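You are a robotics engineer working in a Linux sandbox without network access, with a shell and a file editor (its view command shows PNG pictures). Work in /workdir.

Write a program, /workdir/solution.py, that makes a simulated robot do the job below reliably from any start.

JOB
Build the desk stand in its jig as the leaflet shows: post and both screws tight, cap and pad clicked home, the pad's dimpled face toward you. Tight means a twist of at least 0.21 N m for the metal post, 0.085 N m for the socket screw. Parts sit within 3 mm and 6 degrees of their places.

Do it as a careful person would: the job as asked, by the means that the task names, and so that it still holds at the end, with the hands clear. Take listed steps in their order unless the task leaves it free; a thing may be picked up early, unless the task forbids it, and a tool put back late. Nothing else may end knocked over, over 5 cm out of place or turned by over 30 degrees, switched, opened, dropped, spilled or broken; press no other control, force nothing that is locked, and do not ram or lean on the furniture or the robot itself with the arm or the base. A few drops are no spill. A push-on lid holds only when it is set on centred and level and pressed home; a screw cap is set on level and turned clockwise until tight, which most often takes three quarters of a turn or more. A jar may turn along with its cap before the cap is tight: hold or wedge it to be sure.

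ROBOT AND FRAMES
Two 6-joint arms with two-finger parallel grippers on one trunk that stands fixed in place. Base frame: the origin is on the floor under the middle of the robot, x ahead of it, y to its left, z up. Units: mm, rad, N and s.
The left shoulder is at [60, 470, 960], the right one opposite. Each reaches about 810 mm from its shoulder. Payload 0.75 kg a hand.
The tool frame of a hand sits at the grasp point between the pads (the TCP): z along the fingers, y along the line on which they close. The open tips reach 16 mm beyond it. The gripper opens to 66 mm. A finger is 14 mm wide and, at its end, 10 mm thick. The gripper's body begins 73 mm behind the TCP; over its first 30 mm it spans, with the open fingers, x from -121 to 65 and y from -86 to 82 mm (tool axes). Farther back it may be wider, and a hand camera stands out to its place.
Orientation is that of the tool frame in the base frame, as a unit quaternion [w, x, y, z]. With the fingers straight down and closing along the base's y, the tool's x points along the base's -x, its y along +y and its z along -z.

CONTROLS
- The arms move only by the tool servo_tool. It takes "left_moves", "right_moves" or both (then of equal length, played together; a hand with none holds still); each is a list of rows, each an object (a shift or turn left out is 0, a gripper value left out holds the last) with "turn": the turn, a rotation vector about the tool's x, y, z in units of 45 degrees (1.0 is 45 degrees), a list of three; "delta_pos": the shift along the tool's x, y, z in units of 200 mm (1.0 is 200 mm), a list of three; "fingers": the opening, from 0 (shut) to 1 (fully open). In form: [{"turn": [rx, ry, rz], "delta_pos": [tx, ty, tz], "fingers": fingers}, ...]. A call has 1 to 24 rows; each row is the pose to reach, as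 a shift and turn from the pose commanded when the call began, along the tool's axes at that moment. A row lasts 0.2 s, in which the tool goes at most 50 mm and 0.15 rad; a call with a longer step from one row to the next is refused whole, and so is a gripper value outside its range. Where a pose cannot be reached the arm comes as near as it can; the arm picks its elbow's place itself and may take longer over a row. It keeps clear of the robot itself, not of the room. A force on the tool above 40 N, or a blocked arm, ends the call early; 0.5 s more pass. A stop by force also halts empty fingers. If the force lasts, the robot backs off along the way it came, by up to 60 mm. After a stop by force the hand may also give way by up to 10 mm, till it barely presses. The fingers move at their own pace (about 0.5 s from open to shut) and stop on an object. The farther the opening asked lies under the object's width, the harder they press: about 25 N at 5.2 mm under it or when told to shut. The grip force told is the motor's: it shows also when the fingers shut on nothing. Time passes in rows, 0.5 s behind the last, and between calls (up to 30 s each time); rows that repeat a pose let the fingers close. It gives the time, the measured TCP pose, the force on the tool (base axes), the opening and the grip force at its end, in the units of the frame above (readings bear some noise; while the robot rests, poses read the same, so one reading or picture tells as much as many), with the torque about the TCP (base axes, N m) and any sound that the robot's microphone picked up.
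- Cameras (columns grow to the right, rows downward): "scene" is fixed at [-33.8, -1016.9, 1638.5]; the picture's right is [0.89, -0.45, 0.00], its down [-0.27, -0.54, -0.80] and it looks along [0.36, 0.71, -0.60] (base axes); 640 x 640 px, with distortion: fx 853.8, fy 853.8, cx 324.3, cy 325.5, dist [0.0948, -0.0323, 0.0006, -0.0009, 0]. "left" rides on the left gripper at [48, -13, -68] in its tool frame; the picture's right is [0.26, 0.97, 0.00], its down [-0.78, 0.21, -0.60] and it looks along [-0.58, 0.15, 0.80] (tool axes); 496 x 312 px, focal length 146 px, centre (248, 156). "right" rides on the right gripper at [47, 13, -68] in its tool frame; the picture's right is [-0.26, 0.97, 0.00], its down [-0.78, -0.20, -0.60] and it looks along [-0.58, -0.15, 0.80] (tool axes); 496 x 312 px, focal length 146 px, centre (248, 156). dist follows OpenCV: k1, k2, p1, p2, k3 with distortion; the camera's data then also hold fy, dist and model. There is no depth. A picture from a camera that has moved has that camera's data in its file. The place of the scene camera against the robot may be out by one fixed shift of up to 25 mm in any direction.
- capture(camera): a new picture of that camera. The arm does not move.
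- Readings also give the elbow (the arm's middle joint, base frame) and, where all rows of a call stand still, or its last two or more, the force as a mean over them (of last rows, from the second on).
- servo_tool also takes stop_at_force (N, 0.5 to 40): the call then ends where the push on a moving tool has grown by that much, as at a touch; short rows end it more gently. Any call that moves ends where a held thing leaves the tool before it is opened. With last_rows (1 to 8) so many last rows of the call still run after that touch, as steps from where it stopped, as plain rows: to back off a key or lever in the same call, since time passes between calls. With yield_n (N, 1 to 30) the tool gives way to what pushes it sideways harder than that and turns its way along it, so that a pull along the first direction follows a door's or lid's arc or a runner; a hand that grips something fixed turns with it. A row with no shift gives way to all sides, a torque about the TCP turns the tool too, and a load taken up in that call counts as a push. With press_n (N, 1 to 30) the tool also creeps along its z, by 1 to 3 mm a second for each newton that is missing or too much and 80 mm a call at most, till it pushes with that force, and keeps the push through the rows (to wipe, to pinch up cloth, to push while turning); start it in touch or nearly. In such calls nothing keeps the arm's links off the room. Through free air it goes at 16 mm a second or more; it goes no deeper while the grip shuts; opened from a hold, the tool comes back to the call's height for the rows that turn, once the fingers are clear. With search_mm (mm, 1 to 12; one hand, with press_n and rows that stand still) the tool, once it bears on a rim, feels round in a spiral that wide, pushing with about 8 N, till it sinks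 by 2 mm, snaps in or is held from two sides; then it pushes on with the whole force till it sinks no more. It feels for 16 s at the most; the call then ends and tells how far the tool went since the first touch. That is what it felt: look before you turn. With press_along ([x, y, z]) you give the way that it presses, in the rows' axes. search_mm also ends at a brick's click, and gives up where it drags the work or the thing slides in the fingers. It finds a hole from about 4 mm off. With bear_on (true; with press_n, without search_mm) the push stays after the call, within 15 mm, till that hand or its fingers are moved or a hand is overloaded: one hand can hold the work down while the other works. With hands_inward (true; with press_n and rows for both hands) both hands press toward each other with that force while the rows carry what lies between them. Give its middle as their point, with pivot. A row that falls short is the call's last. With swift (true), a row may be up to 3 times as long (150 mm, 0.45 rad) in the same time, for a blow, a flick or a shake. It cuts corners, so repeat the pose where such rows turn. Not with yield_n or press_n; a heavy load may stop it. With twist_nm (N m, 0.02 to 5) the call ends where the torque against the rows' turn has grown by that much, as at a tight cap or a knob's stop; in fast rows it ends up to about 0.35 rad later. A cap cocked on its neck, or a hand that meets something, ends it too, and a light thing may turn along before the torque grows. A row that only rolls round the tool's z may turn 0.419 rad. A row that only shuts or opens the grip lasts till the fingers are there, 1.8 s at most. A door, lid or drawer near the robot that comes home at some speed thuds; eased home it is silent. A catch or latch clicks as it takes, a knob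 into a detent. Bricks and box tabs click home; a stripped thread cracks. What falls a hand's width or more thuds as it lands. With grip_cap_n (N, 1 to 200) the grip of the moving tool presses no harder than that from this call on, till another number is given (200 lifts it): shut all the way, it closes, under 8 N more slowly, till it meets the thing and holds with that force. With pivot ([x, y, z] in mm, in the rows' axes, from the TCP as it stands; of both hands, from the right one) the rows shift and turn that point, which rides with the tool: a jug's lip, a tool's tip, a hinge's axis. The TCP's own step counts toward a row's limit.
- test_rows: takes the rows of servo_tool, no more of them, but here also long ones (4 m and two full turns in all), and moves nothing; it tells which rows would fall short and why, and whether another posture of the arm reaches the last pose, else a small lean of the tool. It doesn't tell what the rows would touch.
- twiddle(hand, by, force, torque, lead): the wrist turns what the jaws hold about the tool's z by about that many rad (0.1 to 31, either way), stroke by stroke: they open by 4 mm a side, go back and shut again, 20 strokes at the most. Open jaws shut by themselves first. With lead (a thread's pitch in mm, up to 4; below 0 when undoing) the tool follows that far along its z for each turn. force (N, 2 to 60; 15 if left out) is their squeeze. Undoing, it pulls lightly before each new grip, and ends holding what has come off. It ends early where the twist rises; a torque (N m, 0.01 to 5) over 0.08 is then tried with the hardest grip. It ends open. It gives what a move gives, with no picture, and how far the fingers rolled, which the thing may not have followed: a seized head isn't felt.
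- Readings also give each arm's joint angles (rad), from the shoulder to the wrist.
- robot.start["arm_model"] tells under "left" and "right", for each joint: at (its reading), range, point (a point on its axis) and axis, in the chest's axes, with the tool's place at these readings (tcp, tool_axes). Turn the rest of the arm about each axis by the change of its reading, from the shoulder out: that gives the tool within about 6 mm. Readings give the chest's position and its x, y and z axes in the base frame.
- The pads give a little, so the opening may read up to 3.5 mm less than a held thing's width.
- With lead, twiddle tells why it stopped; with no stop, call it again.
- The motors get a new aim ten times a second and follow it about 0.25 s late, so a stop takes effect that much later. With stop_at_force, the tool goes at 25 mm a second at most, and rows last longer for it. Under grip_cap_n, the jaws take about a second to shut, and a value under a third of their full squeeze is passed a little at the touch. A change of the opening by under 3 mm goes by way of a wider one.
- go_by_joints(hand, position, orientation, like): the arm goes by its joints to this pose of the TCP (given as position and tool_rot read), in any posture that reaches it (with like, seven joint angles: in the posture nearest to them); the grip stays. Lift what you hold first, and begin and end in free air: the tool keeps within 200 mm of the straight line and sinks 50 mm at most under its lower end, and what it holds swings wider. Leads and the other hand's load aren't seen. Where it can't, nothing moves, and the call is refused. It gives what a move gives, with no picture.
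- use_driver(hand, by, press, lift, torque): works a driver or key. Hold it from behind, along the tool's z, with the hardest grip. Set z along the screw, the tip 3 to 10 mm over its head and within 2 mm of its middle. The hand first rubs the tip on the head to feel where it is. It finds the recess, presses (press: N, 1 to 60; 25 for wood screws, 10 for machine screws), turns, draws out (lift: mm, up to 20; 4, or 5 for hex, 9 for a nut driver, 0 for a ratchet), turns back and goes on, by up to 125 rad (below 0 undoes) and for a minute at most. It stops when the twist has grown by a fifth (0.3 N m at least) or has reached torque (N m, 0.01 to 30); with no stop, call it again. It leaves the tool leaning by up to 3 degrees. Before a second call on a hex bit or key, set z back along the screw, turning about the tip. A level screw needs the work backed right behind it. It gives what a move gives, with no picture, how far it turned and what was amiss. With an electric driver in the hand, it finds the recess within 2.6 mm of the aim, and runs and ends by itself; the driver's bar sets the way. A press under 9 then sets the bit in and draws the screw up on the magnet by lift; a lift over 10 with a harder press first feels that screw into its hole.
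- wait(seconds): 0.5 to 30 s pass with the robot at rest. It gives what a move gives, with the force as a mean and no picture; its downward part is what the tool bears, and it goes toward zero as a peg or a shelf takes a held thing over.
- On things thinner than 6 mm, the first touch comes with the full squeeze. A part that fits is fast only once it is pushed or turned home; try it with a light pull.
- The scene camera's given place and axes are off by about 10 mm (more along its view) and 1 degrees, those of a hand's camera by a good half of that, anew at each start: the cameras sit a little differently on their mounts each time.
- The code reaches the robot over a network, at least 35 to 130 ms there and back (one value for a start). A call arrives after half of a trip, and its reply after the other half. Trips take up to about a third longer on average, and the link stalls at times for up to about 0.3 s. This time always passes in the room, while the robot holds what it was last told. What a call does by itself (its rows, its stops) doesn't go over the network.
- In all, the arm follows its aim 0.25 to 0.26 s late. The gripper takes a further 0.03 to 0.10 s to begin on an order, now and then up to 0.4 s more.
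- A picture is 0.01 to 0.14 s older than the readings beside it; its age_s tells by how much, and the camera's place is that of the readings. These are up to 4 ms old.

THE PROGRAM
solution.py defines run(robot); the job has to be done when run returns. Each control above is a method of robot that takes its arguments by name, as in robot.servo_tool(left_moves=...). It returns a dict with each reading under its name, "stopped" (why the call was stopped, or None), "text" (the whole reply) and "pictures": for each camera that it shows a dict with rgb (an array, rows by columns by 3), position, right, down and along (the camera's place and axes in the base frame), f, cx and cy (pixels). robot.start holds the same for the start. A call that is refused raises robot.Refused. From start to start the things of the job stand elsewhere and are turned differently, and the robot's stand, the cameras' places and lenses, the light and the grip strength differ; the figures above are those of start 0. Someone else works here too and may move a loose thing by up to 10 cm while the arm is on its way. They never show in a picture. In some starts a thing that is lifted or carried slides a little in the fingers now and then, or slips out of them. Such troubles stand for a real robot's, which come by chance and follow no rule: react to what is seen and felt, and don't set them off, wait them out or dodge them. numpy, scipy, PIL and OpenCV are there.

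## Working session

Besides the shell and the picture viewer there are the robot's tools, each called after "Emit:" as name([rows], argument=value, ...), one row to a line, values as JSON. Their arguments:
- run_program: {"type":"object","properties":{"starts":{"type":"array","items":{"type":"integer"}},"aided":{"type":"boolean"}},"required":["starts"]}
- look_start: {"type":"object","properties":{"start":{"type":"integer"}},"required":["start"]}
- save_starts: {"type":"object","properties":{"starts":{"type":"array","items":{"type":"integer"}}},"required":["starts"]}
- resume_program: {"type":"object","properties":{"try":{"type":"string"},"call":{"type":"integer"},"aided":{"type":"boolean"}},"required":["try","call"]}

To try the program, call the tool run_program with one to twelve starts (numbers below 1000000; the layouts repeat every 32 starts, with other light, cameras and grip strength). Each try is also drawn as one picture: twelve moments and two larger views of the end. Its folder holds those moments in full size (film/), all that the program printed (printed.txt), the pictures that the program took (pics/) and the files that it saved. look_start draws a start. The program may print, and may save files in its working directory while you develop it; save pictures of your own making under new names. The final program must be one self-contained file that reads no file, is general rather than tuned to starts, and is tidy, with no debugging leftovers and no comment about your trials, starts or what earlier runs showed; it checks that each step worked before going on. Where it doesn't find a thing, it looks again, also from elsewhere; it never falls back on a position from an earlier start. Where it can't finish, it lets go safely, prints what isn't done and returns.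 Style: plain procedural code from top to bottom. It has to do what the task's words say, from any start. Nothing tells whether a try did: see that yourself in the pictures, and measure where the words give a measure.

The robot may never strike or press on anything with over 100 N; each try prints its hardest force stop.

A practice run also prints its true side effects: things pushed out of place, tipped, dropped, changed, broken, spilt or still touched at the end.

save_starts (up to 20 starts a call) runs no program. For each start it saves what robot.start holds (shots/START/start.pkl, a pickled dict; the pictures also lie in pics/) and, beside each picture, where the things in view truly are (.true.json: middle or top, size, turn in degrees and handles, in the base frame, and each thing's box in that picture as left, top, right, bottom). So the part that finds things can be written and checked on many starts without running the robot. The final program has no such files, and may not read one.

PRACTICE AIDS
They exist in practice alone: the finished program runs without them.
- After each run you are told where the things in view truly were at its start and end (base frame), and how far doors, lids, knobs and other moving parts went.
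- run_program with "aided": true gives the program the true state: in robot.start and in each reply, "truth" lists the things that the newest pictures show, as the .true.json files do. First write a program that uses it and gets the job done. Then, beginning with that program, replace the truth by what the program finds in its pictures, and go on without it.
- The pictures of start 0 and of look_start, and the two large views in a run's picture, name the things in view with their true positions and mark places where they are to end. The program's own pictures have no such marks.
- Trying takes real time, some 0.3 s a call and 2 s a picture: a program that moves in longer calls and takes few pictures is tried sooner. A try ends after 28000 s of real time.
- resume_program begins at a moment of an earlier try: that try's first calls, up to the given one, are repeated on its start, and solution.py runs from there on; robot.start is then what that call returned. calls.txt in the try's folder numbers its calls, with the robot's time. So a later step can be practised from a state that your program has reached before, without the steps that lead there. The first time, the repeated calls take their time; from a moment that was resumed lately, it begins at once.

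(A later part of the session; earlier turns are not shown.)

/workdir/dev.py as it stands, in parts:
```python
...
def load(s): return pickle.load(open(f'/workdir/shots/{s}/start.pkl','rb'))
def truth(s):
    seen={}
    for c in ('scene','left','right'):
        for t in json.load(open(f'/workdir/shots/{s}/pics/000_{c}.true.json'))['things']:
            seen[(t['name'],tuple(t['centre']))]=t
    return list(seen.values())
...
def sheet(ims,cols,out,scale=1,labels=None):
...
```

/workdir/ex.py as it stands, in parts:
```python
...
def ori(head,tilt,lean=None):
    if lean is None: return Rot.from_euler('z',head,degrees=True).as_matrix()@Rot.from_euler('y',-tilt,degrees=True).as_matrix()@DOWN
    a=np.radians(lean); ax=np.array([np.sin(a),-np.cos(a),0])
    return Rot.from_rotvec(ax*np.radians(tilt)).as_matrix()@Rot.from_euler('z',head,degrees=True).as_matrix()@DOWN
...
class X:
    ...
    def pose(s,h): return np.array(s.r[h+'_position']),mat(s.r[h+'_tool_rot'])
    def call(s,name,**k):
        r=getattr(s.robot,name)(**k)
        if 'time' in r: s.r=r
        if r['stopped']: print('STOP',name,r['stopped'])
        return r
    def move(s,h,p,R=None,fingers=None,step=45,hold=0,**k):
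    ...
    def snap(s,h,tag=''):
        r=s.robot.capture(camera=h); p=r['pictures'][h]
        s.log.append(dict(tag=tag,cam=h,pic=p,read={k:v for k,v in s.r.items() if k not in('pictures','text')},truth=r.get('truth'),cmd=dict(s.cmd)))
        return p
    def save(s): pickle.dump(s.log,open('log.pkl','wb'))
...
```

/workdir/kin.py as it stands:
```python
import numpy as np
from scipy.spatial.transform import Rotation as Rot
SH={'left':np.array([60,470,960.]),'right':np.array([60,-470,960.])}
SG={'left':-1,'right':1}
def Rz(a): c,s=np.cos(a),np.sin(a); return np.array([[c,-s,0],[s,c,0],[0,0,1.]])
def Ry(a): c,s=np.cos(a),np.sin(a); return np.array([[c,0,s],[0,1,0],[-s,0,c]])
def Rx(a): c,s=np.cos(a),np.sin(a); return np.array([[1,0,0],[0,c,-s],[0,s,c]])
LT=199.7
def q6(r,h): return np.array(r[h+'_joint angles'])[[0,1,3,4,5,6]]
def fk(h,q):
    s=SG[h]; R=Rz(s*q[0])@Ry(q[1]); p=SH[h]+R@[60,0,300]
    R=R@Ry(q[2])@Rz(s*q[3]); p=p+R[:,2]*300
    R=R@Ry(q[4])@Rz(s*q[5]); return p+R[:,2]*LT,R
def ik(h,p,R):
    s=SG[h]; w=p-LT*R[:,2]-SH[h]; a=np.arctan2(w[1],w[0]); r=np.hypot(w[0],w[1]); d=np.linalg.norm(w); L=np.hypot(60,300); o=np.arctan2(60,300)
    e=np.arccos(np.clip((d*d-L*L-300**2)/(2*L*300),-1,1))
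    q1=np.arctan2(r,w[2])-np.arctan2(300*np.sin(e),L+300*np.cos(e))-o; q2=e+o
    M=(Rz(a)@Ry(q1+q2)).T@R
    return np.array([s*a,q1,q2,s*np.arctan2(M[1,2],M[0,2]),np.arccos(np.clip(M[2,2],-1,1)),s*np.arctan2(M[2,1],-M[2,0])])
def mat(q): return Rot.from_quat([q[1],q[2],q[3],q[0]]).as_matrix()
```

View /workdir/v/a.png

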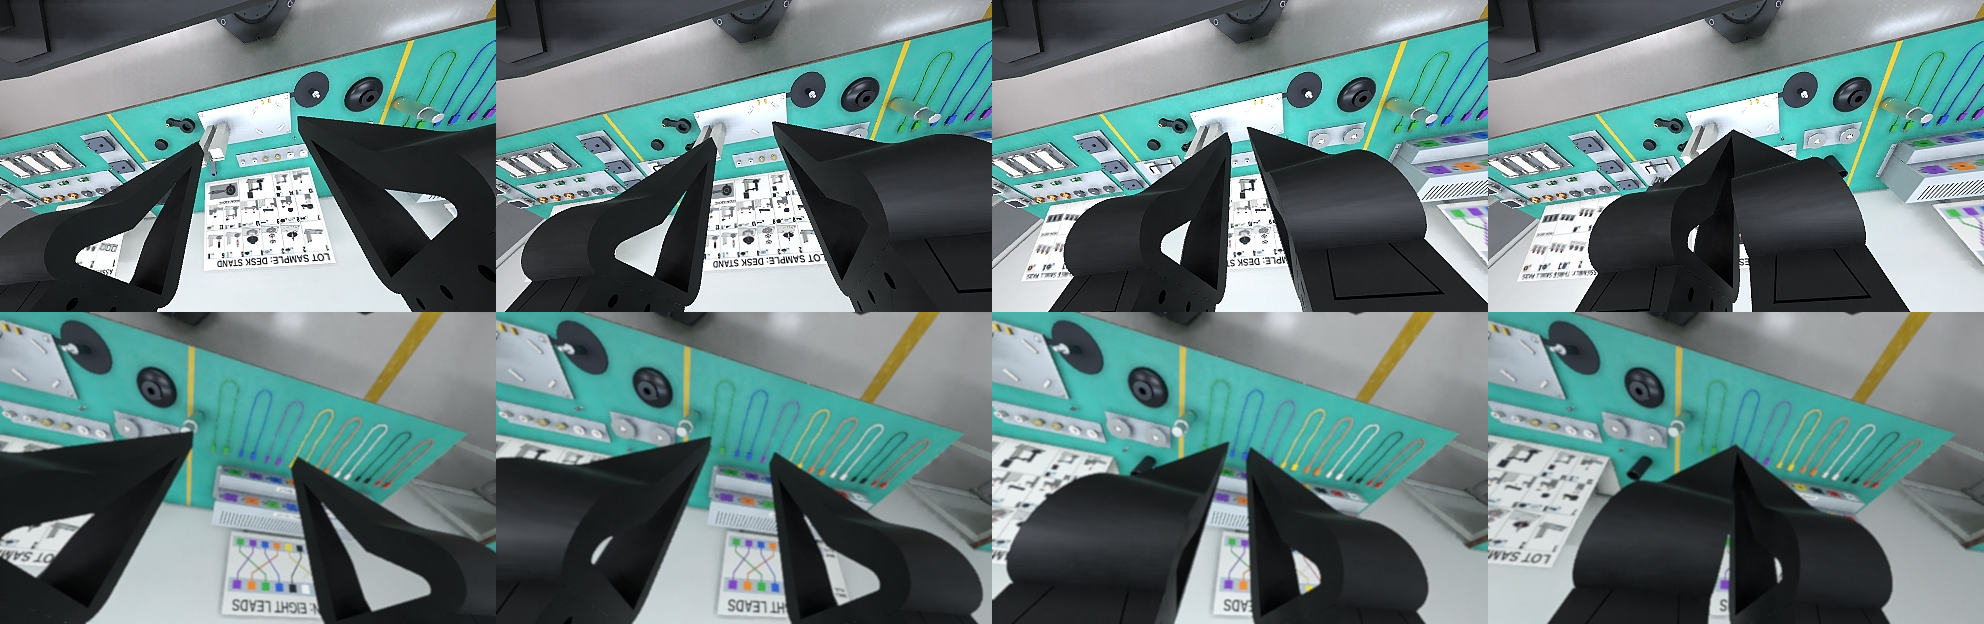

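```bash
cd /workdir; cat > ba.py <<'EOF'
from dev import *; from kin import *
import sys, time
from scipy.optimize import least_squares
from scipy.sparse import lil_matrix
np.set_printoptions(suppress=True,precision=2,linewidth=160)
def cam(l): c=l['pic']; return np.array(c['position']),np.array([c['right'],c['down'],c['along']]).T
F,CX,CY=145.9,248,156
def proj(P,p,M): c=(P-p)@M; return np.stack([F*c[...,0]/c[...,2]+CX,F*c[...,1]/c[...,2]+CY],-1)
def tracks(L):
    sift=cv2.SIFT_create(contrastThreshold=0.02)
    masks={}
    for h in SH:
        G=np.array([l['pic']['rgb'].max(2) for l in L if l['cam']==h])
        masks[h]=cv2.erode((np.percentile(G,80,axis=0)>90).astype(np.uint8),np.ones((7,7)))
    feats=[]
    for l in L:
        p,M=cam(l); S=1.0
        K=np.array([[F,0,CX],[0,F,CY],[0,0,1]])
        H=K@M.T@np.array([[S,0,200-p[0]],[0,S,-800-p[1]],[0,0,755-p[2]]])
        g=cv2.cvtColor(l['pic']['rgb'],cv2.COLOR_RGB2GRAY)
        o=cv2.warpPerspective(g,H,(560,1600),flags=cv2.WARP_INVERSE_MAP|cv2.INTER_CUBIC)
        m=cv2.warpPerspective(masks[l['cam']],H,(560,1600),flags=cv2.WARP_INVERSE_MAP|cv2.INTER_NEAREST)
        Y,Xx=np.mgrid[:1600,:560]; dep=H[2,0]*Xx+H[2,1]*Y+H[2,2]; m[(dep<20)|(dep>380)]=0
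        kp,d=sift.detectAndCompute(o,m)
        xy=np.array([k.pt for k in kp]); u=np.c_[xy,np.ones(len(xy))]@H.T
        feats.append((xy,u[:,:2]/u[:,2:],d))
    par={}
    def find(a):
        while par.setdefault(a,a)!=a: a=par[a]
        return a
    bf=cv2.BFMatcher()
    for i in range(len(L)):
        for j in range(i+1,len(L)):
            if np.linalg.norm(cam(L[i])[0]-cam(L[j])[0])>260: continue
            a,b=feats[i],feats[j]
            m=[x for x,y in bf.knnMatch(a[2],b[2],k=2) if x.distance<0.7*y.distance and np.linalg.norm(a[0][x.queryIdx]-b[0][x.trainIdx])<50]
            if len(m)<10: continue
            A=np.array([a[0][x.queryIdx] for x in m]);B=np.array([b[0][x.trainIdx] for x in m])
            Hh,inl=cv2.findHomography(A,B,cv2.RANSAC,2.0)
            if Hh is None or inl.sum()<9: continue
            for x,ok in zip(m,inl[:,0]):
                if ok: par[find((i,x.queryIdx))]=find((j,x.trainIdx))
    T={}
    for k in list(par): T.setdefault(find(k),[]).append(k)
    obs=[];P=[]
    for t in T.values():
        if len(t)<4 or len({i for i,_ in t})<len(t)*0.8: continue
        for i,k in t: obs.append((i,len(P),*feats[i][1][k]))
        P.append([*(np.mean([feats[i][0][k] for i,k in t],0)+[200,-800]),755])
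    return np.array(obs),np.array(P)
if __name__=='__main__':
    L=[l for l in pickle.load(open(sys.argv[1]+'/log.pkl','rb')) if l['tag']!='fing']
    obs,P=tracks(L); print(len(obs),len(P),np.bincount(obs[:,0].astype(int),minlength=len(L)))
    pickle.dump((obs,P),open(sys.argv[1]+'/tracks.pkl','wb'))
EOF
time python3 ba.py runs/006_start0
```

```text
1399 247 [15  3  8 55 28 24 36 37 26 57 30 25 63 16 30 37  3 24  0  4  6  3 11 26 28 26 54  5 12 43  7 11 13 15 12  6 17  8 24 46 20 22 48  0  2  4  0  1  6 10  4  6  0
  0  1 19 29 17  5  9  7  2  4  0  0  0  0  0  0  0  0  0  0  4  0  0  0  0  0  0  0 17 14 13 23 22 20 25 19 18 15 15 22 13 18 19  5  0  0  0  2  0  0  0  0  0
  0  0  0  0  0  0  0  0  4  1]
real	2m0.491s
user	2m27.306s
sys	0m9.105s
```

```bash
cd /workdir; cat > ba2.py <<'EOF'
from ba import *
run=sys.argv[1]
L=[l for l in pickle.load(open(run+'/log.pkl','rb')) if l['tag']!='fing']
obs,P0=pickle.load(open(run+'/tracks.pkl','rb'))
I=obs[:,0].astype(int);J=obs[:,1].astype(int);U=obs[:,2:]
Q=np.array([ik(l['cam'],np.array(l['read'][l['cam']+'_position']),mat(l['read'][l['cam']+'_tool_rot'])) for l in L])
def campose(x,k):
    l=L[k];h=l['cam']; y=x[:16] if h=='left' else x[16:32]
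    q=Q[k]; p0,R0=fk(h,q); c,M=cam(l)
    r=np.hypot(*(p0-SH[h])[:2])/500
    dq=np.radians(y[:6]+np.array([0,y[12]*r,y[13]*np.sin(q[1]+q[2]),0,y[14]*np.sin(q[1]+q[2]+q[4]),0]))
    p,R=fk(h,q+dq)
    return p+R@(R0.T@(c-p0)+y[6:9]),R@Rot.from_rotvec(np.radians(y[9:12])).as_matrix()@R0.T@M
sig=np.tile([2,2,2,3,3,3,4,4,4,.5,.5,.5,1,1,1,1],2)
def res(x):
    C=[campose(x,k) for k in range(len(L))]; p=np.array([c[0] for c in C])[I]; M=np.array([c[1] for c in C])[I]
    P=x[32:].reshape(-1,3); c=np.einsum('ni,nij->nj',P[J]-p,M)
    return np.r_[(F*c[:,:2]/c[:,2:]+[CX,CY]-U).ravel(),x[:32]/sig,(P[:,2]-756)/30]
n=len(obs);S=lil_matrix((2*n+32+len(P0),32+3*len(P0)))
S[:2*n,:32]=1
for k in range(n): S[2*k:2*k+2,32+3*J[k]:35+3*J[k]]=1
for k in range(32): S[2*n+k,k]=1
for k in range(len(P0)): S[2*n+32+k,32+3*k+2]=1
from scipy.optimize._numdiff import approx_derivative,group_columns
g=group_columns(S)
x=np.r_[np.zeros(32),P0.ravel()]
for it in range(15):
    r=res(x); Jm=approx_derivative(res,x,abs_step=1e-4,method='2-point',sparsity=(S,g)).toarray()
    w=np.ones(len(r)); w[:2*n]=1/(1+(r[:2*n]/max(0.7,8*0.6**it))**2)
    x=x-np.linalg.solve(Jm.T@(Jm*w[:,None])+1e-6*np.eye(len(x)),Jm.T@(w*r))
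print(np.median(abs(r[:2*n]))); print(x[:16]);print(x[16:32]); print(np.percentile(x[34::3],[10,30,50,70,90]))
C=[campose(x,k) for k in range(len(L))]
for k in range(0,len(L),6):
    c,M=cam(L[k]); print(L[k]['cam'],c,C[k][0]-c,np.degrees(Rot.from_matrix(C[k][1]@M.T).as_rotvec()))
pickle.dump(C,open(run+'/cams.pkl','wb'))
EOF
export OPENBLAS_NUM_THREADS=1; time python3 ba2.py runs/006_start0
```

```text
0.15494067038662251
[ 0.57  1.03  0.19 -0.73 -2.53 -0.19  0.57  1.92  5.02 -0.08  0.4  -0.02 -0.31 -0.05  0.65  0.  ]
[ 0.02  0.56 -0.16 -1.45 -0.84 -1.99  0.6   0.6   6.54 -0.24  0.01 -0.09 -0.33  0.43  1.1   0.  ]
[743.57 751.9  757.46 764.56 782.74]
right [ 271.4 -356.5 1067.7] [  0.93  -2.99 -10.81] [-1.12 -0.72  2.41]
right [ 470.4 -360.1 1069.8] [  0.59  -3.23 -11.24] [-1.2  -0.67  2.23]
right [ 371.8 -210.1 1065.2] [  1.44  -2.19 -11.22] [-0.85 -1.15  2.33]
right [ 270.9  -59.8 1072.3] [  2.15  -0.59 -11.05] [-0.38 -1.52  2.24]
right [ 460.9  -68.9 1067.9] [  2.68  -0.88 -10.86] [-1.03 -1.44  1.83]
right [ 272.8   42.1 1057.4] [  2.38  -0.06 -10.81] [-0.12 -1.55  1.95]
right [332.2 -37.  908.2] [  1.75  -2.85 -10.89] [-0.26 -1.28  2.58]
right [ 396.5 -257.1 1007.3] [ 4.26 -2.98 -9.31] [-0.94 -0.83  2.52]
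right [ 423.4 -319.2  883.2] [ 1.34 -4.4  -9.82] [-0.76 -0.66  2.94]
right [ 386.  -428.4  859.6] [ 1.22 -4.41 -9.16] [-0.72 -0.41  3.15]
right [431.9   0.5 854.6] [  2.84  -2.02 -10.28] [-1.06 -1.54  2.34]
left [ 370.3  360.3 1071.7] [  4.31  -1.65 -11.83] [ 0.19 -1.32 -0.88]
left [ 471.1  210.7 1072.7] [  2.71  -4.56 -12.91] [-0.29 -1.45 -0.74]
left [ 272.2  209.7 1069.7] [  1.81  -4.36 -10.99] [-0.73 -1.26 -0.91]
left [ 371.2   60.2 1072.2] [  0.2   -5.96 -12.45] [-0.93 -1.3  -0.74]
left [ 363.6  -29.3 1067.5] [ -0.97  -6.98 -11.89] [-1.03 -1.18 -0.72]
left [357.3 -36.9 866.2] [ -1.53  -3.79 -13.36] [-0.87 -1.15 -0.92]
left [379.2 247.  882.1] [  3.69  -2.75 -12.64] [-0.1  -1.51 -1.18]
left [409.5 316.4 954.2] [  4.05  -1.58 -12.93] [ 0.22 -1.39 -1.07]
left [488.8  58.1 859.4] [  1.52  -4.64 -12.42] [-0.21 -1.31 -0.9 ]
real	0m21.306s
user	0m20.552s
sys	0m0.398s
```

```bash
cd /workdir; cat > solution.py <<'EOF'
import sys; sys.path.insert(0,'/workdir')
from ex import *
import kin
def run(robot):
    x=X(robot); h='right'
    np.set_printoptions(suppress=True,precision=2,linewidth=160)
    x.move('left',(340,420,1090))
    x.move(h,(400,-60,1000),ori(20,0))
    x.move(h,(400,-60,900),ori(20,0))
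    q0=kin.ik(h,*x.cmd[h]); out=[]
    def rec(tag):
        qc=kin.ik(h,*x.cmd[h]); q=kin.ik(h,*x.pose(h))
        out.append((tag,x.r['time'],qc,q,x.pose(h),x.r[h+'_force']))
    for k in range(3):
        x.call('wait',seconds=1.0); rec('wait')
    for j in range(6):
        for d in [0.2,0.4,0.6,0.8,1.0,1.1,1.2,1.3,1.4,1.2,1.0,0.8,0.6,0.4,0.2,0.1,0.0,-0.1,-0.2,-0.3,-0.4,-0.5,0]:
            q=q0.copy(); q[j]+=np.radians(d*(1 if j<3 else 2))
            x.move(h,*kin.fk(h,q)); rec(j)
            if j in(1,2,4) and d in (1.4,-0.5): x.snap(h,'b')
    pickle.dump(out,open('out.pkl','wb')); x.save()
EOF
```

```text
(no output)
```

Emit:
run_program(starts=[0])

```text
start 0: the program ran to its end; ended at 122 s after 150 calls; force stops 0; side effects: none; picture: runs/007_start0/film.png
truly, at the start (base frame, mm): foot plate middle [363.0, 71.0, 776.0], turned 0.0 degrees; steel weight middle [525.0, 226.0, 769.0], turned -91.0 degrees; steel weight middle [522.0, 131.0, 769.0], turned -91.0 degrees; base dome middle [404.0, 213.0, 766.0], turned 24.0 degrees; grip sleeve middle [627.0, 192.0, 790.0], turned 33.0 degrees; arm collar middle [376.0, -308.0, 765.0], turned -114.0 degrees; swivel arm middle [553.0, -270.0, 766.0], turned 162.0 degrees; pad holder middle [461.0, -293.0, 766.0], turned 103.0 degrees; nylon washer middle [558.0, 54.0, 767.0], turned -90.0 degrees; brass cup washer middle [558.0, -32.0, 769.0], turned -90.0 degrees; nylon washer middle [558.0, 11.0, 767.0], turned -90.0 degrees; brass cup washer middle [558.0, -75.0, 769.0], turned -90.0 degrees; metal post middle [445.0, 314.0, 805.0], turned 137.0 degrees; post cap middle [432.0, -410.0, 757.0], turned -170.0 degrees; sample charging pad middle [585.0, -443.0, 820.0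], turned -91.0 degrees; socket screw middle [596.0, 127.0, 759.0], turned -139.0 degrees
truly, at the end (base frame, mm): foot plate middle [363.0, 71.0, 776.0], turned 0.0 degrees; steel weight middle [525.0, 226.0, 769.0], turned -91.0 degrees; steel weight middle [522.0, 131.0, 769.0], turned -91.0 degrees; base dome middle [404.0, 213.0, 766.0], turned 24.0 degrees; grip sleeve middle [627.0, 192.0, 790.0], turned 33.0 degrees; arm collar middle [376.0, -308.0, 765.0], turned -114.0 degrees; swivel arm middle [553.0, -270.0, 766.0], turned 162.0 degrees; pad holder middle [461.0, -293.0, 766.0], turned 103.0 degrees; nylon washer middle [558.0, 54.0, 767.0], turned -90.0 degrees; brass cup washer middle [558.0, -32.0, 769.0], turned -90.0 degrees; nylon washer middle [558.0, 11.0, 767.0], turned -90.0 degrees; brass cup washer middle [558.0, -75.0, 769.0], turned -90.0 degrees; metal post middle [445.0, 314.0, 805.0], turned 137.0 degrees; post cap middle [432.0, -410.0, 757.0], turned -170.0 degrees; sample charging pad middle [585.0, -443.0, 820.0], turned -91.0 degrees; socket screw middle [596.0, 127.0, 759.0], turned -139.0 degrees
```

```bash
cd /workdir; python3 -c "
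from dev import *; from kin import *
np.set_printoptions(suppress=True,precision=2,linewidth=200)
O=pickle.load(open('runs/007_start0/out.pkl','rb'))
q0=O[0][2]
for o in O[:3]: print(o[1],np.degrees(o[3]-q0))
for j in range(6):
    A=[o for o in O if o[0]==j]
    print(j,'cmd',np.array([np.degrees(o[2]-q0)[j] for o in A]))
    print(j,'got',np.array([np.degrees(o[3]-q0)[j] for o in A]))
    print('   oth',np.ptp([np.degrees(o[3]-q0) for o in A],axis=0))
"
```

```text
5.8 [-0.11 -0.26 -0.7   0.1   0.72  0.18]
7.4 [-0.11 -0.28 -0.58  0.1   0.63  0.18]
9.0 [-0.09 -0.29 -0.47  0.1   0.52  0.2 ]
0 cmd [ 0.2  0.4  0.6  0.8  1.   1.1  1.2  1.3  1.4  1.2  1.   0.8  0.6  0.4  0.2  0.1  0.  -0.1 -0.2 -0.3 -0.4 -0.5  0. ]
0 got [-0.09  0.22  0.42  0.57  0.7   0.82  1.09  1.17  1.4   1.42  1.29  0.91  0.74  0.64  0.43  0.39  0.03 -0.07 -0.18 -0.25 -0.36 -0.39 -0.01]
   oth [1.81 0.38 0.67 0.27 0.73 0.49]
1 cmd [ 0.2  0.4  0.6  0.8  1.   1.1  1.2  1.3  1.4  1.2  1.   0.8  0.6  0.4  0.2  0.1  0.  -0.1 -0.2 -0.3 -0.4 -0.5  0. ]
1 got [0.05 0.05 0.13 0.28 0.43 0.5  0.66 0.75 0.76 0.76 0.86 0.9  0.91 0.92 0.94 0.94 0.9  0.91 0.87 0.74 0.82 0.84 0.8 ]
   oth [0.1  0.89 1.18 0.34 0.99 0.26]
2 cmd [ 0.2  0.4  0.6  0.8  1.   1.1  1.2  1.3  1.4  1.2  1.   0.8  0.6  0.4  0.2  0.1  0.  -0.1 -0.2 -0.3 -0.4 -0.5  0. ]
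2 got [-0.07 -0.1   0.32  0.52  0.76  0.84  1.    1.13  1.03  1.08  0.87  0.58  0.61  0.25 -0.02 -0.37 -0.53 -0.54 -0.77 -0.85 -0.87 -0.83 -0.3 ]
   oth [0.07 0.2  2.   0.2  0.74 0.1 ]
3 cmd [ 0.4  0.8  1.2  1.6  2.   2.2  2.4  2.6  2.8  2.4  2.   1.6  1.2  0.8  0.4  0.2 -0.  -0.2 -0.4 -0.6 -0.8 -1.  -0. ]
3 got [ 0.36  0.78  1.1   1.51  2.    2.33  2.26  2.68  2.68  2.6   2.58  2.09  1.69  1.11  1.11  0.61  0.61  0.11  0.11 -0.38 -0.38 -0.38 -0.22]
   oth [0.14 0.17 0.67 3.06 0.71 0.33]
4 cmd [ 0.4  0.8  1.2  1.6  2.   2.2  2.4  2.6  2.8  2.4  2.   1.6  1.2  0.8  0.4  0.2  0.  -0.2 -0.4 -0.6 -0.8 -1.   0. ]
4 got [ 0.4   0.84  1.19  1.15  2.04  1.98  2.42  2.4   3.06  2.51  2.38  2.18  1.73  0.98  0.88  0.57  0.58  0.35  0.25 -0.02 -0.42 -0.41  0.34]
   oth [0.08 0.2  0.57 0.46 3.48 0.27]
5 cmd [ 0.4  0.8  1.2  1.6  2.   2.2  2.4  2.6  2.8  2.4  2.   1.6  1.2  0.8  0.4  0.2 -0.  -0.2 -0.4 -0.6 -0.8 -1.  -0. ]
5 got [ 0.37  0.69  0.68  1.44  1.81  2.16  2.16  2.61  2.61  2.56  2.22  1.91  1.67  1.21  0.86  0.68  0.38  0.09 -0.12 -0.27 -0.27 -0.95 -0.09]
   oth [0.08 0.23 0.63 0.24 0.61 3.56]
```

```bash
cd /workdir; python3 -c "
from dev import *; from kin import *
np.set_printoptions(suppress=True,precision=2,linewidth=200)
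O=pickle.load(open('runs/007_start0/out.pkl','rb'))
q0=O[0][2]; p0=fk('right',q0)[0]
for o in O[:8]+O[24:74]: print(o[0],o[1],np.degrees(o[3]-q0),'err',np.degrees(o[3]-o[2]),o[4][0]-fk('right',o[2])[0],o[4][0]-p0,o[5])
"
```

```text
wait 5.8 [-0.11 -0.26 -0.7   0.1   0.72  0.18] err [-0.11 -0.26 -0.7   0.1   0.72  0.18] [1.  0.2 6. ] [1.  0.2 6. ] [0.8, 1.6, 2.4]
wait 7.4 [-0.11 -0.28 -0.58  0.1   0.63  0.18] err [-0.11 -0.28 -0.58  0.1   0.63  0.18] [0.9 0.1 5.6] [0.9 0.1 5.6] [0.9, 1.1, 2.8]
wait 9.0 [-0.09 -0.29 -0.47  0.1   0.52  0.2 ] err [-0.09 -0.29 -0.47  0.1   0.52  0.2 ] [0.7 0.1 5.1] [0.7 0.1 5.1] [0.0, 0.3, 0.9]
0 9.8 [-0.09 -0.15 -0.67  0.27  0.61 -0.17] err [-0.29 -0.15 -0.67  0.27  0.61 -0.17] [ 2.03 -0.38  4.9 ] [0.6 0.8 4.9] [1.4, 0.0, 2.1]
0 10.6 [ 0.22 -0.24 -0.22  0.18  0.31  0.04] err [-0.18 -0.24 -0.22  0.18  0.31  0.04] [ 0.87 -0.56  3.4 ] [-2.   1.8  3.4] [2.2, 3.5, 2.1]
0 11.4 [ 0.42 -0.25 -0.2   0.18  0.31  0.1 ] err [-0.18 -0.25 -0.2   0.18  0.31  0.1 ] [ 0.91 -0.64  3.4 ] [-3.4  2.9  3.4] [1.0, 0.8, 1.9]
0 12.3 [ 0.57 -0.14 -0.44  0.25  0.52  0.02] err [-0.23 -0.14 -0.44  0.25  0.52  0.02] [ 1.16 -0.61  3.6 ] [-4.6  4.1  3.6] [-0.3, -1.0, 1.3]
0 13.1 [ 0.7  -0.15 -0.31  0.42  0.41 -0.1 ] err [-0.3  -0.15 -0.31  0.42  0.41 -0.1 ] [ 1.11 -0.77  3.  ] [-6.1  5.1  3. ] [-4.5, -5.3, -1.0]
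0 26.8 [-0.39  0.04 -0.37  0.31  0.53 -0.03] err [ 0.11  0.04 -0.37  0.31  0.53 -0.03] [-1.76  1.18  1.6 ] [ 1.8 -1.8  1.6] [-3.0, -4.5, -0.2]
0 27.6 [-0.01  0.13 -0.51  0.15  0.55  0.15] err [-0.01  0.13 -0.51  0.15  0.55  0.15] [-0.2  0.4  1.4] [-0.2  0.4  1.4] [3.0, 3.1, 2.6]
1 28.4 [ 0.02  0.05 -0.23  0.16  0.19  0.18] err [ 0.02 -0.15 -0.23  0.16  0.19  0.18] [-0.26  0.86  2.56] [-0.4  0.7  0.7] [2.0, 3.2, 2.1]
1 29.2 [ 0.07  0.05  0.47  0.06 -0.28  0.24] err [ 0.07 -0.35  0.47  0.06 -0.28  0.24] [-1.12 -0.07  0.82] [-1.4 -0.4 -2.9] [3.1, 4.1, 2.3]
1 30.1 [ 0.02  0.13  0.35  0.3  -0.13  0.15] err [ 0.02 -0.47  0.35  0.3  -0.13  0.15] [-1.28  0.31  2.57] [-1.7 -0.2 -3. ] [-5.4, -4.5, 1.2]
1 30.9 [-0.01  0.28  0.41  0.35  0.07  0.12] err [-0.01 -0.52  0.41  0.35  0.07  0.12] [-1.83 -0.42  2.73] [-2.4 -1.1 -4.7] [-6.6, -7.7, -0.8]
1 31.7 [ 0.03  0.43  0.44  0.26 -0.04  0.06] err [ 0.03 -0.57  0.44  0.26 -0.04  0.06] [-1.68 -0.13  2.99] [-2.4 -1.  -6.3] [-0.9, 0.0, 1.8]
1 32.5 [ 0.    0.5   0.35  0.35 -0.09  0.02] err [ 0.   -0.6   0.35  0.35 -0.09  0.02] [-1.3   0.36  3.81] [-2.1 -0.6 -6.4] [-0.1, -0.2, 2.3]
1 33.3 [ 0.01  0.66  0.45  0.32 -0.03  0.02] err [ 0.01 -0.54  0.45  0.32 -0.03  0.02] [-1.72 -0.24  2.74] [-2.6 -1.3 -8.4] [-6.0, -6.6, -0.4]
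1 34.1 [-0.02  0.75  0.36  0.4   0.06 -0.02] err [-0.02 -0.55  0.36  0.4   0.06 -0.02] [-1.64 -0.15  3.27] [-2.6 -1.3 -8.8] [-4.4, -5.3, 1.1]
1 34.9 [-0.02  0.76  0.37  0.4   0.04 -0.02] err [-0.02 -0.64  0.37  0.4   0.04 -0.02] [-1.56 -0.05  4.1 ] [-2.6 -1.3 -8.9] [-3.0, -4.7, 0.9]
1 35.8 [-0.02  0.76  0.37  0.4   0.04 -0.02] err [-0.02 -0.44  0.37  0.4   0.04 -0.02] [-1.72 -0.24  2.24] [-2.6 -1.3 -8.9] [-5.1, -5.4, 0.1]
1 36.8 [-0.02  0.86  0.05  0.39  0.42 -0.01] err [-0.02 -0.14  0.05  0.39  0.42 -0.01] [-1.88 -0.43  1.09] [-2.6 -1.3 -8.2] [-3.2, -4.6, 0.0]
1 37.6 [-0.    0.9   0.02  0.32  0.17  0.01] err [-0.    0.1   0.02  0.32  0.17  0.01] [-1.33  0.08 -0.97] [-1.9 -0.6 -8.4] [-1.1, -1.9, -0.3]
1 38.4 [-0.01  0.91 -0.21  0.4   0.48 -0.  ] err [-0.01  0.31 -0.21  0.4   0.48 -0.  ] [-1.68  0.01 -1.73] [-2.1 -0.5 -7.3] [-0.9, -0.8, 0.3]
1 39.2 [-0.    0.92 -0.56  0.32  0.72  0.02] err [-0.    0.52 -0.56  0.32  0.72  0.02] [-1.22  0.23 -1.98] [-1.5 -0.1 -5.7] [-5.2, -6.6, -2.3]
1 40.1 [-0.02  0.94 -0.6   0.35  0.41 -0.  ] err [-0.02  0.74 -0.6   0.35  0.41 -0.  ] [-0.56  0.96 -3.84] [-0.7  0.8 -5.7] [5.6, 6.9, 0.7]
1 40.9 [-0.02  0.94 -0.6   0.35  0.41 -0.  ] err [-0.02  0.84 -0.6   0.35  0.41 -0.  ] [-0.63  0.88 -4.77] [-0.7  0.8 -5.7] [4.4, 6.2, 0.4]
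1 41.7 [ 0.02  0.9  -0.53  0.26  0.47  0.05] err [ 0.02  0.9  -0.53  0.26  0.47  0.05] [-1.   0.5 -5.6] [-1.   0.5 -5.6] [-1.7, -2.2, -1.8]
1 42.5 [ 0.01  0.91 -0.57  0.26  0.5   0.04] err [ 0.01  1.01 -0.57  0.26  0.5   0.04] [-0.97  0.42 -6.43] [-0.9  0.5 -5.5] [-0.4, 0.1, -2.3]
1 43.3 [ 0.01  0.87 -0.53  0.26  0.5   0.04] err [ 0.01  1.07 -0.53  0.26  0.5   0.04] [-1.13  0.24 -7.16] [-1.   0.4 -5.3] [3.0, 2.8, -1.1]
1 44.1 [ 0.03  0.74 -0.34  0.26  0.44  0.06] err [ 0.03  1.04 -0.34  0.26  0.44  0.06] [-1.6  -0.14 -7.89] [-1.4  0.1 -5.1] [-3.0, -3.8, -2.8]
1 44.9 [ 0.01  0.82 -0.71  0.26  0.72  0.04] err [ 0.01  1.22 -0.71  0.26  0.72  0.04] [-1.16  0.09 -7.72] [-0.9  0.4 -4. ] [-2.5, -3.0, -2.8]
1 45.7 [-0.    0.84 -0.51  0.27  0.34  0.02] err [-0.    1.34 -0.51  0.27  0.34  0.02] [-0.92  0.31 -9.85] [-0.6  0.7 -5.2] [8.2, 9.3, -0.6]
1 46.6 [-0.03  0.8  -0.41  0.35  0.37 -0.02] err [-0.03  0.8  -0.41  0.35  0.37 -0.02] [-0.9  0.3 -5.3] [-0.9  0.3 -5.3] [0.8, -0.1, -1.4]
2 47.4 [ 0.01  0.69 -0.07  0.26  0.21  0.04] err [ 0.01  0.69 -0.27  0.26  0.21  0.04] [-0.94  0.38 -5.07] [-1.5 -0.3 -6.1] [6.0, 7.3, 0.3]
2 48.2 [ 0.01  0.71 -0.1   0.26  0.22  0.04] err [ 0.01  0.71 -0.5   0.26  0.22  0.04] [-0.37  1.16 -4.05] [-1.5 -0.2 -6.1] [1.2, 1.4, -0.8]
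2 49.0 [-0.    0.69  0.32  0.32  0.08  0.01] err [-0.    0.69 -0.28  0.32  0.08  0.01] [-0.7   0.85 -4.92] [-2.4 -1.2 -8. ] [6.8, 7.6, 0.4]
2 49.8 [0.   0.68 0.52 0.31 0.04 0.02] err [ 0.    0.68 -0.28  0.31  0.04  0.02] [-0.63  0.94 -4.9 ] [-2.9 -1.8 -9. ] [6.4, 7.8, 0.2]
2 50.6 [ 0.01  0.7   0.76  0.3  -0.05  0.03] err [ 0.01  0.7  -0.24  0.3  -0.05  0.03] [-0.55  1.03 -5.19] [ -3.4  -2.4 -10.3] [7.5, 7.1, 0.4]
2 51.4 [0.   0.73 0.84 0.28 0.   0.03] err [ 0.    0.73 -0.26  0.28  0.    0.03] [-0.57  0.88 -5.38] [ -3.7  -2.9 -11. ] [6.0, 7.9, 0.7]
2 52.2 [0.   0.76 1.   0.26 0.13 0.03] err [ 0.    0.76 -0.2   0.26  0.13  0.03] [-0.98  0.23 -5.97] [ -4.4  -3.9 -12.1] [7.0, 8.8, -0.1]
2 53.1 [0.03 0.71 1.13 0.25 0.21 0.06] err [ 0.03  0.71 -0.17  0.25  0.21  0.06] [-1.39  0.08 -5.67] [ -5.1  -4.4 -12.3] [0.0, 1.6, -0.6]
2 53.9 [0.03 0.75 1.03 0.23 0.44 0.06] err [ 0.03  0.75 -0.37  0.23  0.44  0.06] [-1.3   0.13 -4.96] [ -5.3  -4.7 -12.1] [-0.5, -2.7, -1.8]
2 54.9 [0.01 0.7  1.08 0.32 0.36 0.02] err [ 0.01  0.7  -0.12  0.32  0.36  0.02] [-1.88 -0.47 -5.77] [ -5.3  -4.6 -11.9] [0.3, -0.4, -2.0]
2 55.6 [0.07 0.64 0.87 0.17 0.46 0.11] err [ 0.07  0.64 -0.13  0.17  0.46  0.11] [-2.05 -0.57 -5.19] [ -4.9  -4.  -10.3] [-3.8, -3.8, -2.6]
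2 56.7 [0.06 0.67 0.58 0.18 0.55 0.11] err [ 0.06  0.67 -0.22  0.18  0.55  0.11] [-2.03 -0.56 -5.  ] [-4.3 -3.3 -9.1] [0.5, -0.6, -0.2]
2 57.7 [0.   0.56 0.61 0.28 0.39 0.03] err [0.   0.56 0.01 0.28 0.39 0.03] [-2.1  -0.95 -5.22] [-3.8 -3.  -8.3] [0.8, 0.2, -0.7]
2 58.6 [0.03 0.63 0.25 0.3  0.52 0.05] err [ 0.03  0.63 -0.15  0.3   0.52  0.05] [-2.17 -0.64 -5.05] [-3.3 -2.  -7.1] [0.0, 0.5, -0.9]
2 59.4 [ 0.01  0.64 -0.02  0.31  0.62  0.03] err [ 0.01  0.64 -0.22  0.31  0.62  0.03] [-2.14 -0.72 -4.77] [-2.7 -1.4 -5.8] [-4.4, -5.3, -1.4]
2 60.2 [ 0.04  0.58 -0.37  0.26  0.62  0.07] err [ 0.04  0.58 -0.47  0.26  0.62  0.07] [-1.42  0.24 -2.99] [-1.7 -0.1 -3.5] [-4.1, -6.0, -2.7]
2 61.0 [ 0.05  0.67 -0.53  0.28  0.53  0.07] err [ 0.05  0.67 -0.53  0.28  0.53  0.07] [-1.2  0.7 -3.5] [-1.2  0.7 -3.5] [3.9, 5.9, 1.3]
2 61.8 [ 0.05  0.67 -0.54  0.28  0.55  0.07] err [ 0.05  0.67 -0.44  0.28  0.55  0.07] [-1.48  0.36 -3.92] [-1.2  0.7 -3.4] [-0.8, -0.3, -1.0]
2 62.6 [ 0.02  0.63 -0.77  0.29  0.65  0.05] err [ 0.02  0.63 -0.57  0.29  0.65  0.05] [-1.16  0.42 -2.93] [-0.6  1.1 -1.9] [-4.6, -6.3, -3.3]
2 63.4 [ 0.02  0.66 -0.85  0.29  0.69  0.05] err [ 0.02  0.66 -0.55  0.29  0.69  0.05] [-1.34  0.18 -3.35] [-0.5  1.2 -1.8] [-4.4, -6.1, -2.1]
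2 64.2 [ 0.04  0.65 -0.87  0.24  0.32  0.07] err [ 0.04  0.65 -0.47  0.24  0.32  0.07] [-0.72  0.95 -3.67] [ 0.4  2.3 -1.6] [6.8, 6.2, 0.8]
2 65.0 [ 0.03  0.63 -0.83  0.24  0.3   0.06] err [ 0.03  0.63 -0.33  0.24  0.3   0.06] [-1.    0.51 -4.19] [ 0.4  2.2 -1.6] [0.8, 2.4, -0.2]
2 65.9 [ 0.05  0.58 -0.3   0.12  0.22  0.1 ] err [ 0.05  0.58 -0.3   0.12  0.22  0.1 ] [-0.7  0.5 -3.8] [-0.7  0.5 -3.8] [1.1, 1.2, -1.1]
3 66.7 [ 0.01  0.58 -0.33  0.36  0.35 -0.09] err [ 0.01  0.58 -0.33 -0.04  0.35 -0.09] [-0.24 -0.28 -3.7 ] [-1.3  0.6 -3.7] [0.4, 0.0, -1.0]
3 67.6 [ 0.02  0.56  0.08  0.78 -0.09 -0.05] err [ 0.02  0.56  0.08 -0.02 -0.09 -0.05] [-0.49 -0.45 -5.62] [-2.6  1.3 -5.6] [1.9, 2.0, -1.4]
```

```bash
cd /workdir
python3 -c "
from dev import *
L=pickle.load(open('runs/006_start0/log.pkl','rb'))
def c(k,x,y,s=60,gam=1):
    im=L[k]['pic']['rgb']; x+=60; y=max(y,s); return (255*(im[y-s:y+s,x-s:x+s]/255)**gam).astype(np.uint8)
sheet([c(57,197,105,gam=.5),c(58,200,115,gam=.5),c(60,197,85,gam=.45),c(61,205,95,gam=.45),c(62,210,110,gam=.45),c(54,198,118,gam=1.5),c(56,180,110,gam=1.5),c(53,195,105,gam=1.5),c(73,200,115),c(72,305,90),c(114,200,90),c(117,195,100,gam=.5)],4,'v/a.png',scale=4)
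"
```

```text
(no output)
```

View /workdir/v/a.png

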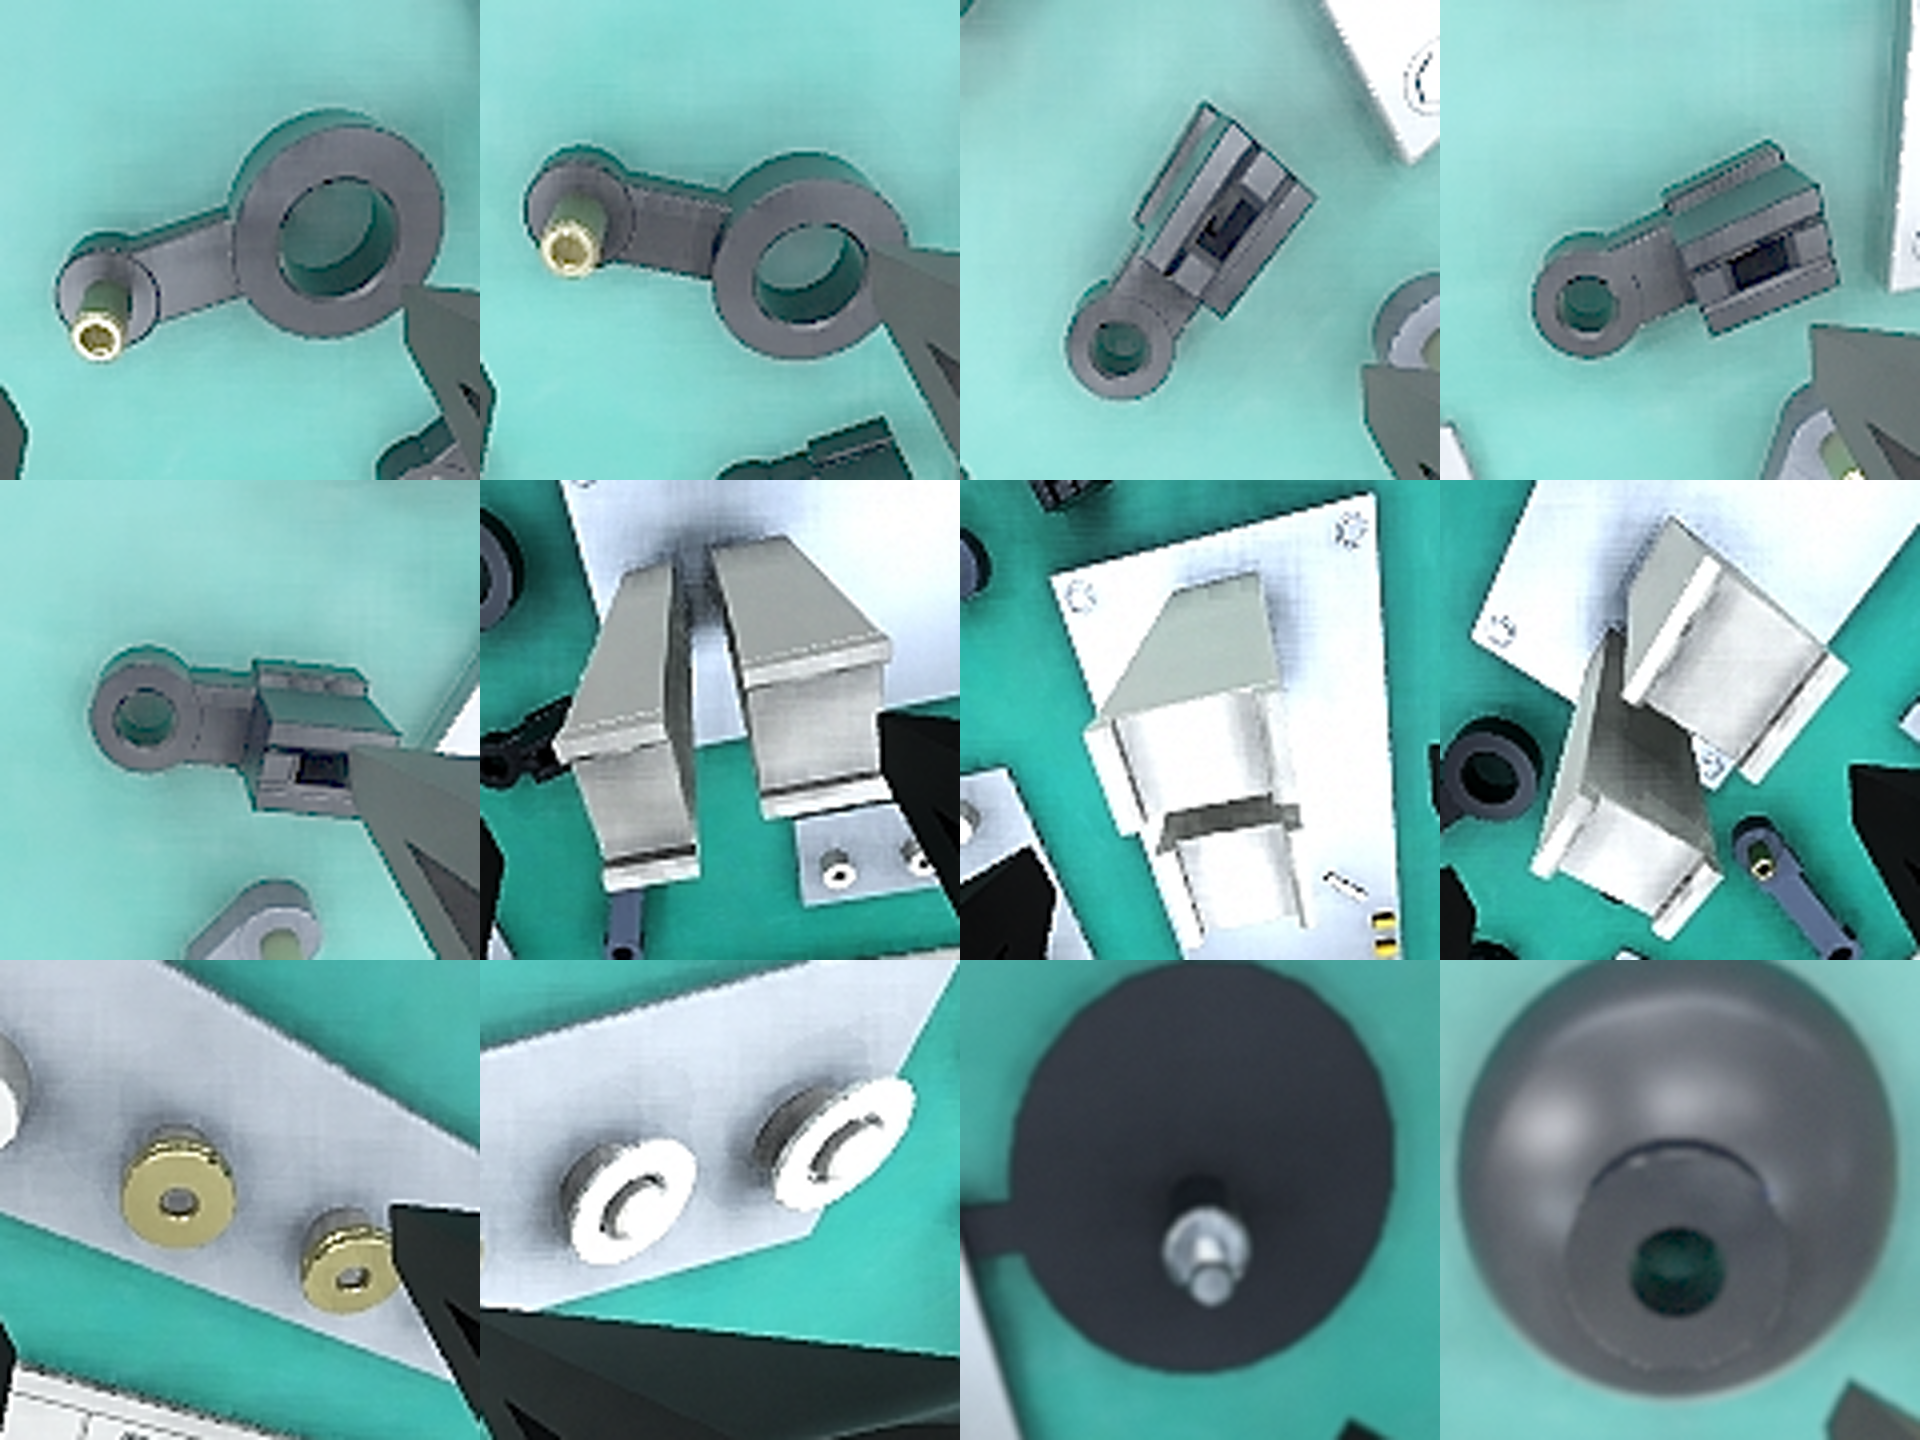

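```bash
cd /workdir; cat > ortho.py <<'EOF'
from ba import *
def ortho(img,p,M,c,yaw,z,size,S=4,gam=1,grid=10):
    w,h=size; u,v=np.meshgrid(np.arange(w*S)/S-w/2,h/2-np.arange(h*S)/S)
    P=np.stack([u,v,0*u],-1)@Rz(np.radians(yaw)).T+[c[0],c[1],z]
    uv=(proj(P,p,M)-0.5).astype(np.float32)
    o=cv2.remap(img,uv[...,0],uv[...,1],cv2.INTER_CUBIC); o=(255*(o/255)**gam).astype(np.uint8)
    for a in np.arange(-200,201,grid):
        x=int((a+w/2)*S); y=int((h/2-a)*S)
        if 0<=x<w*S:
            o[::6,x]=(255,0,0)
            if a%20==0: cv2.putText(o,str(a),(x-8,12),0,0.4,(255,0,255),1)
        if 0<=y<h*S:
            o[y,::6]=(255,0,0)
            if a%20==0: cv2.putText(o,str(a),(0,y+4),0,0.4,(255,0,255),1)
    return o
if __name__=='__main__':
    L=pickle.load(open('runs/006_start0/log.pkl','rb'))[14:]; C=pickle.load(open('runs/006_start0/cams.pkl','rb'))
    def O(k,c,yaw,z,size,**kw): return ortho(L[k-14]['pic']['rgb'],*C[k-14],c,yaw,z,size,**kw)
    sheet([O(50,(412,-115),-90,758,(300,160),S=3,gam=2),O(70,(550,-443),-91,753,(300,180),S=3,gam=2),O(72,(558,-53),-90,753,(300,100),S=3,gam=2),O(120,(524,178),-91,753,(300,100),S=3),O(54,(412,-200),-90,890,(150,80),S=6,gam=2),O(56,(412,-200),-90,890,(150,80),S=6,gam=2)],2,'v/a.png')
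EOF
python3 ortho.py
```

```text
(no output)
```

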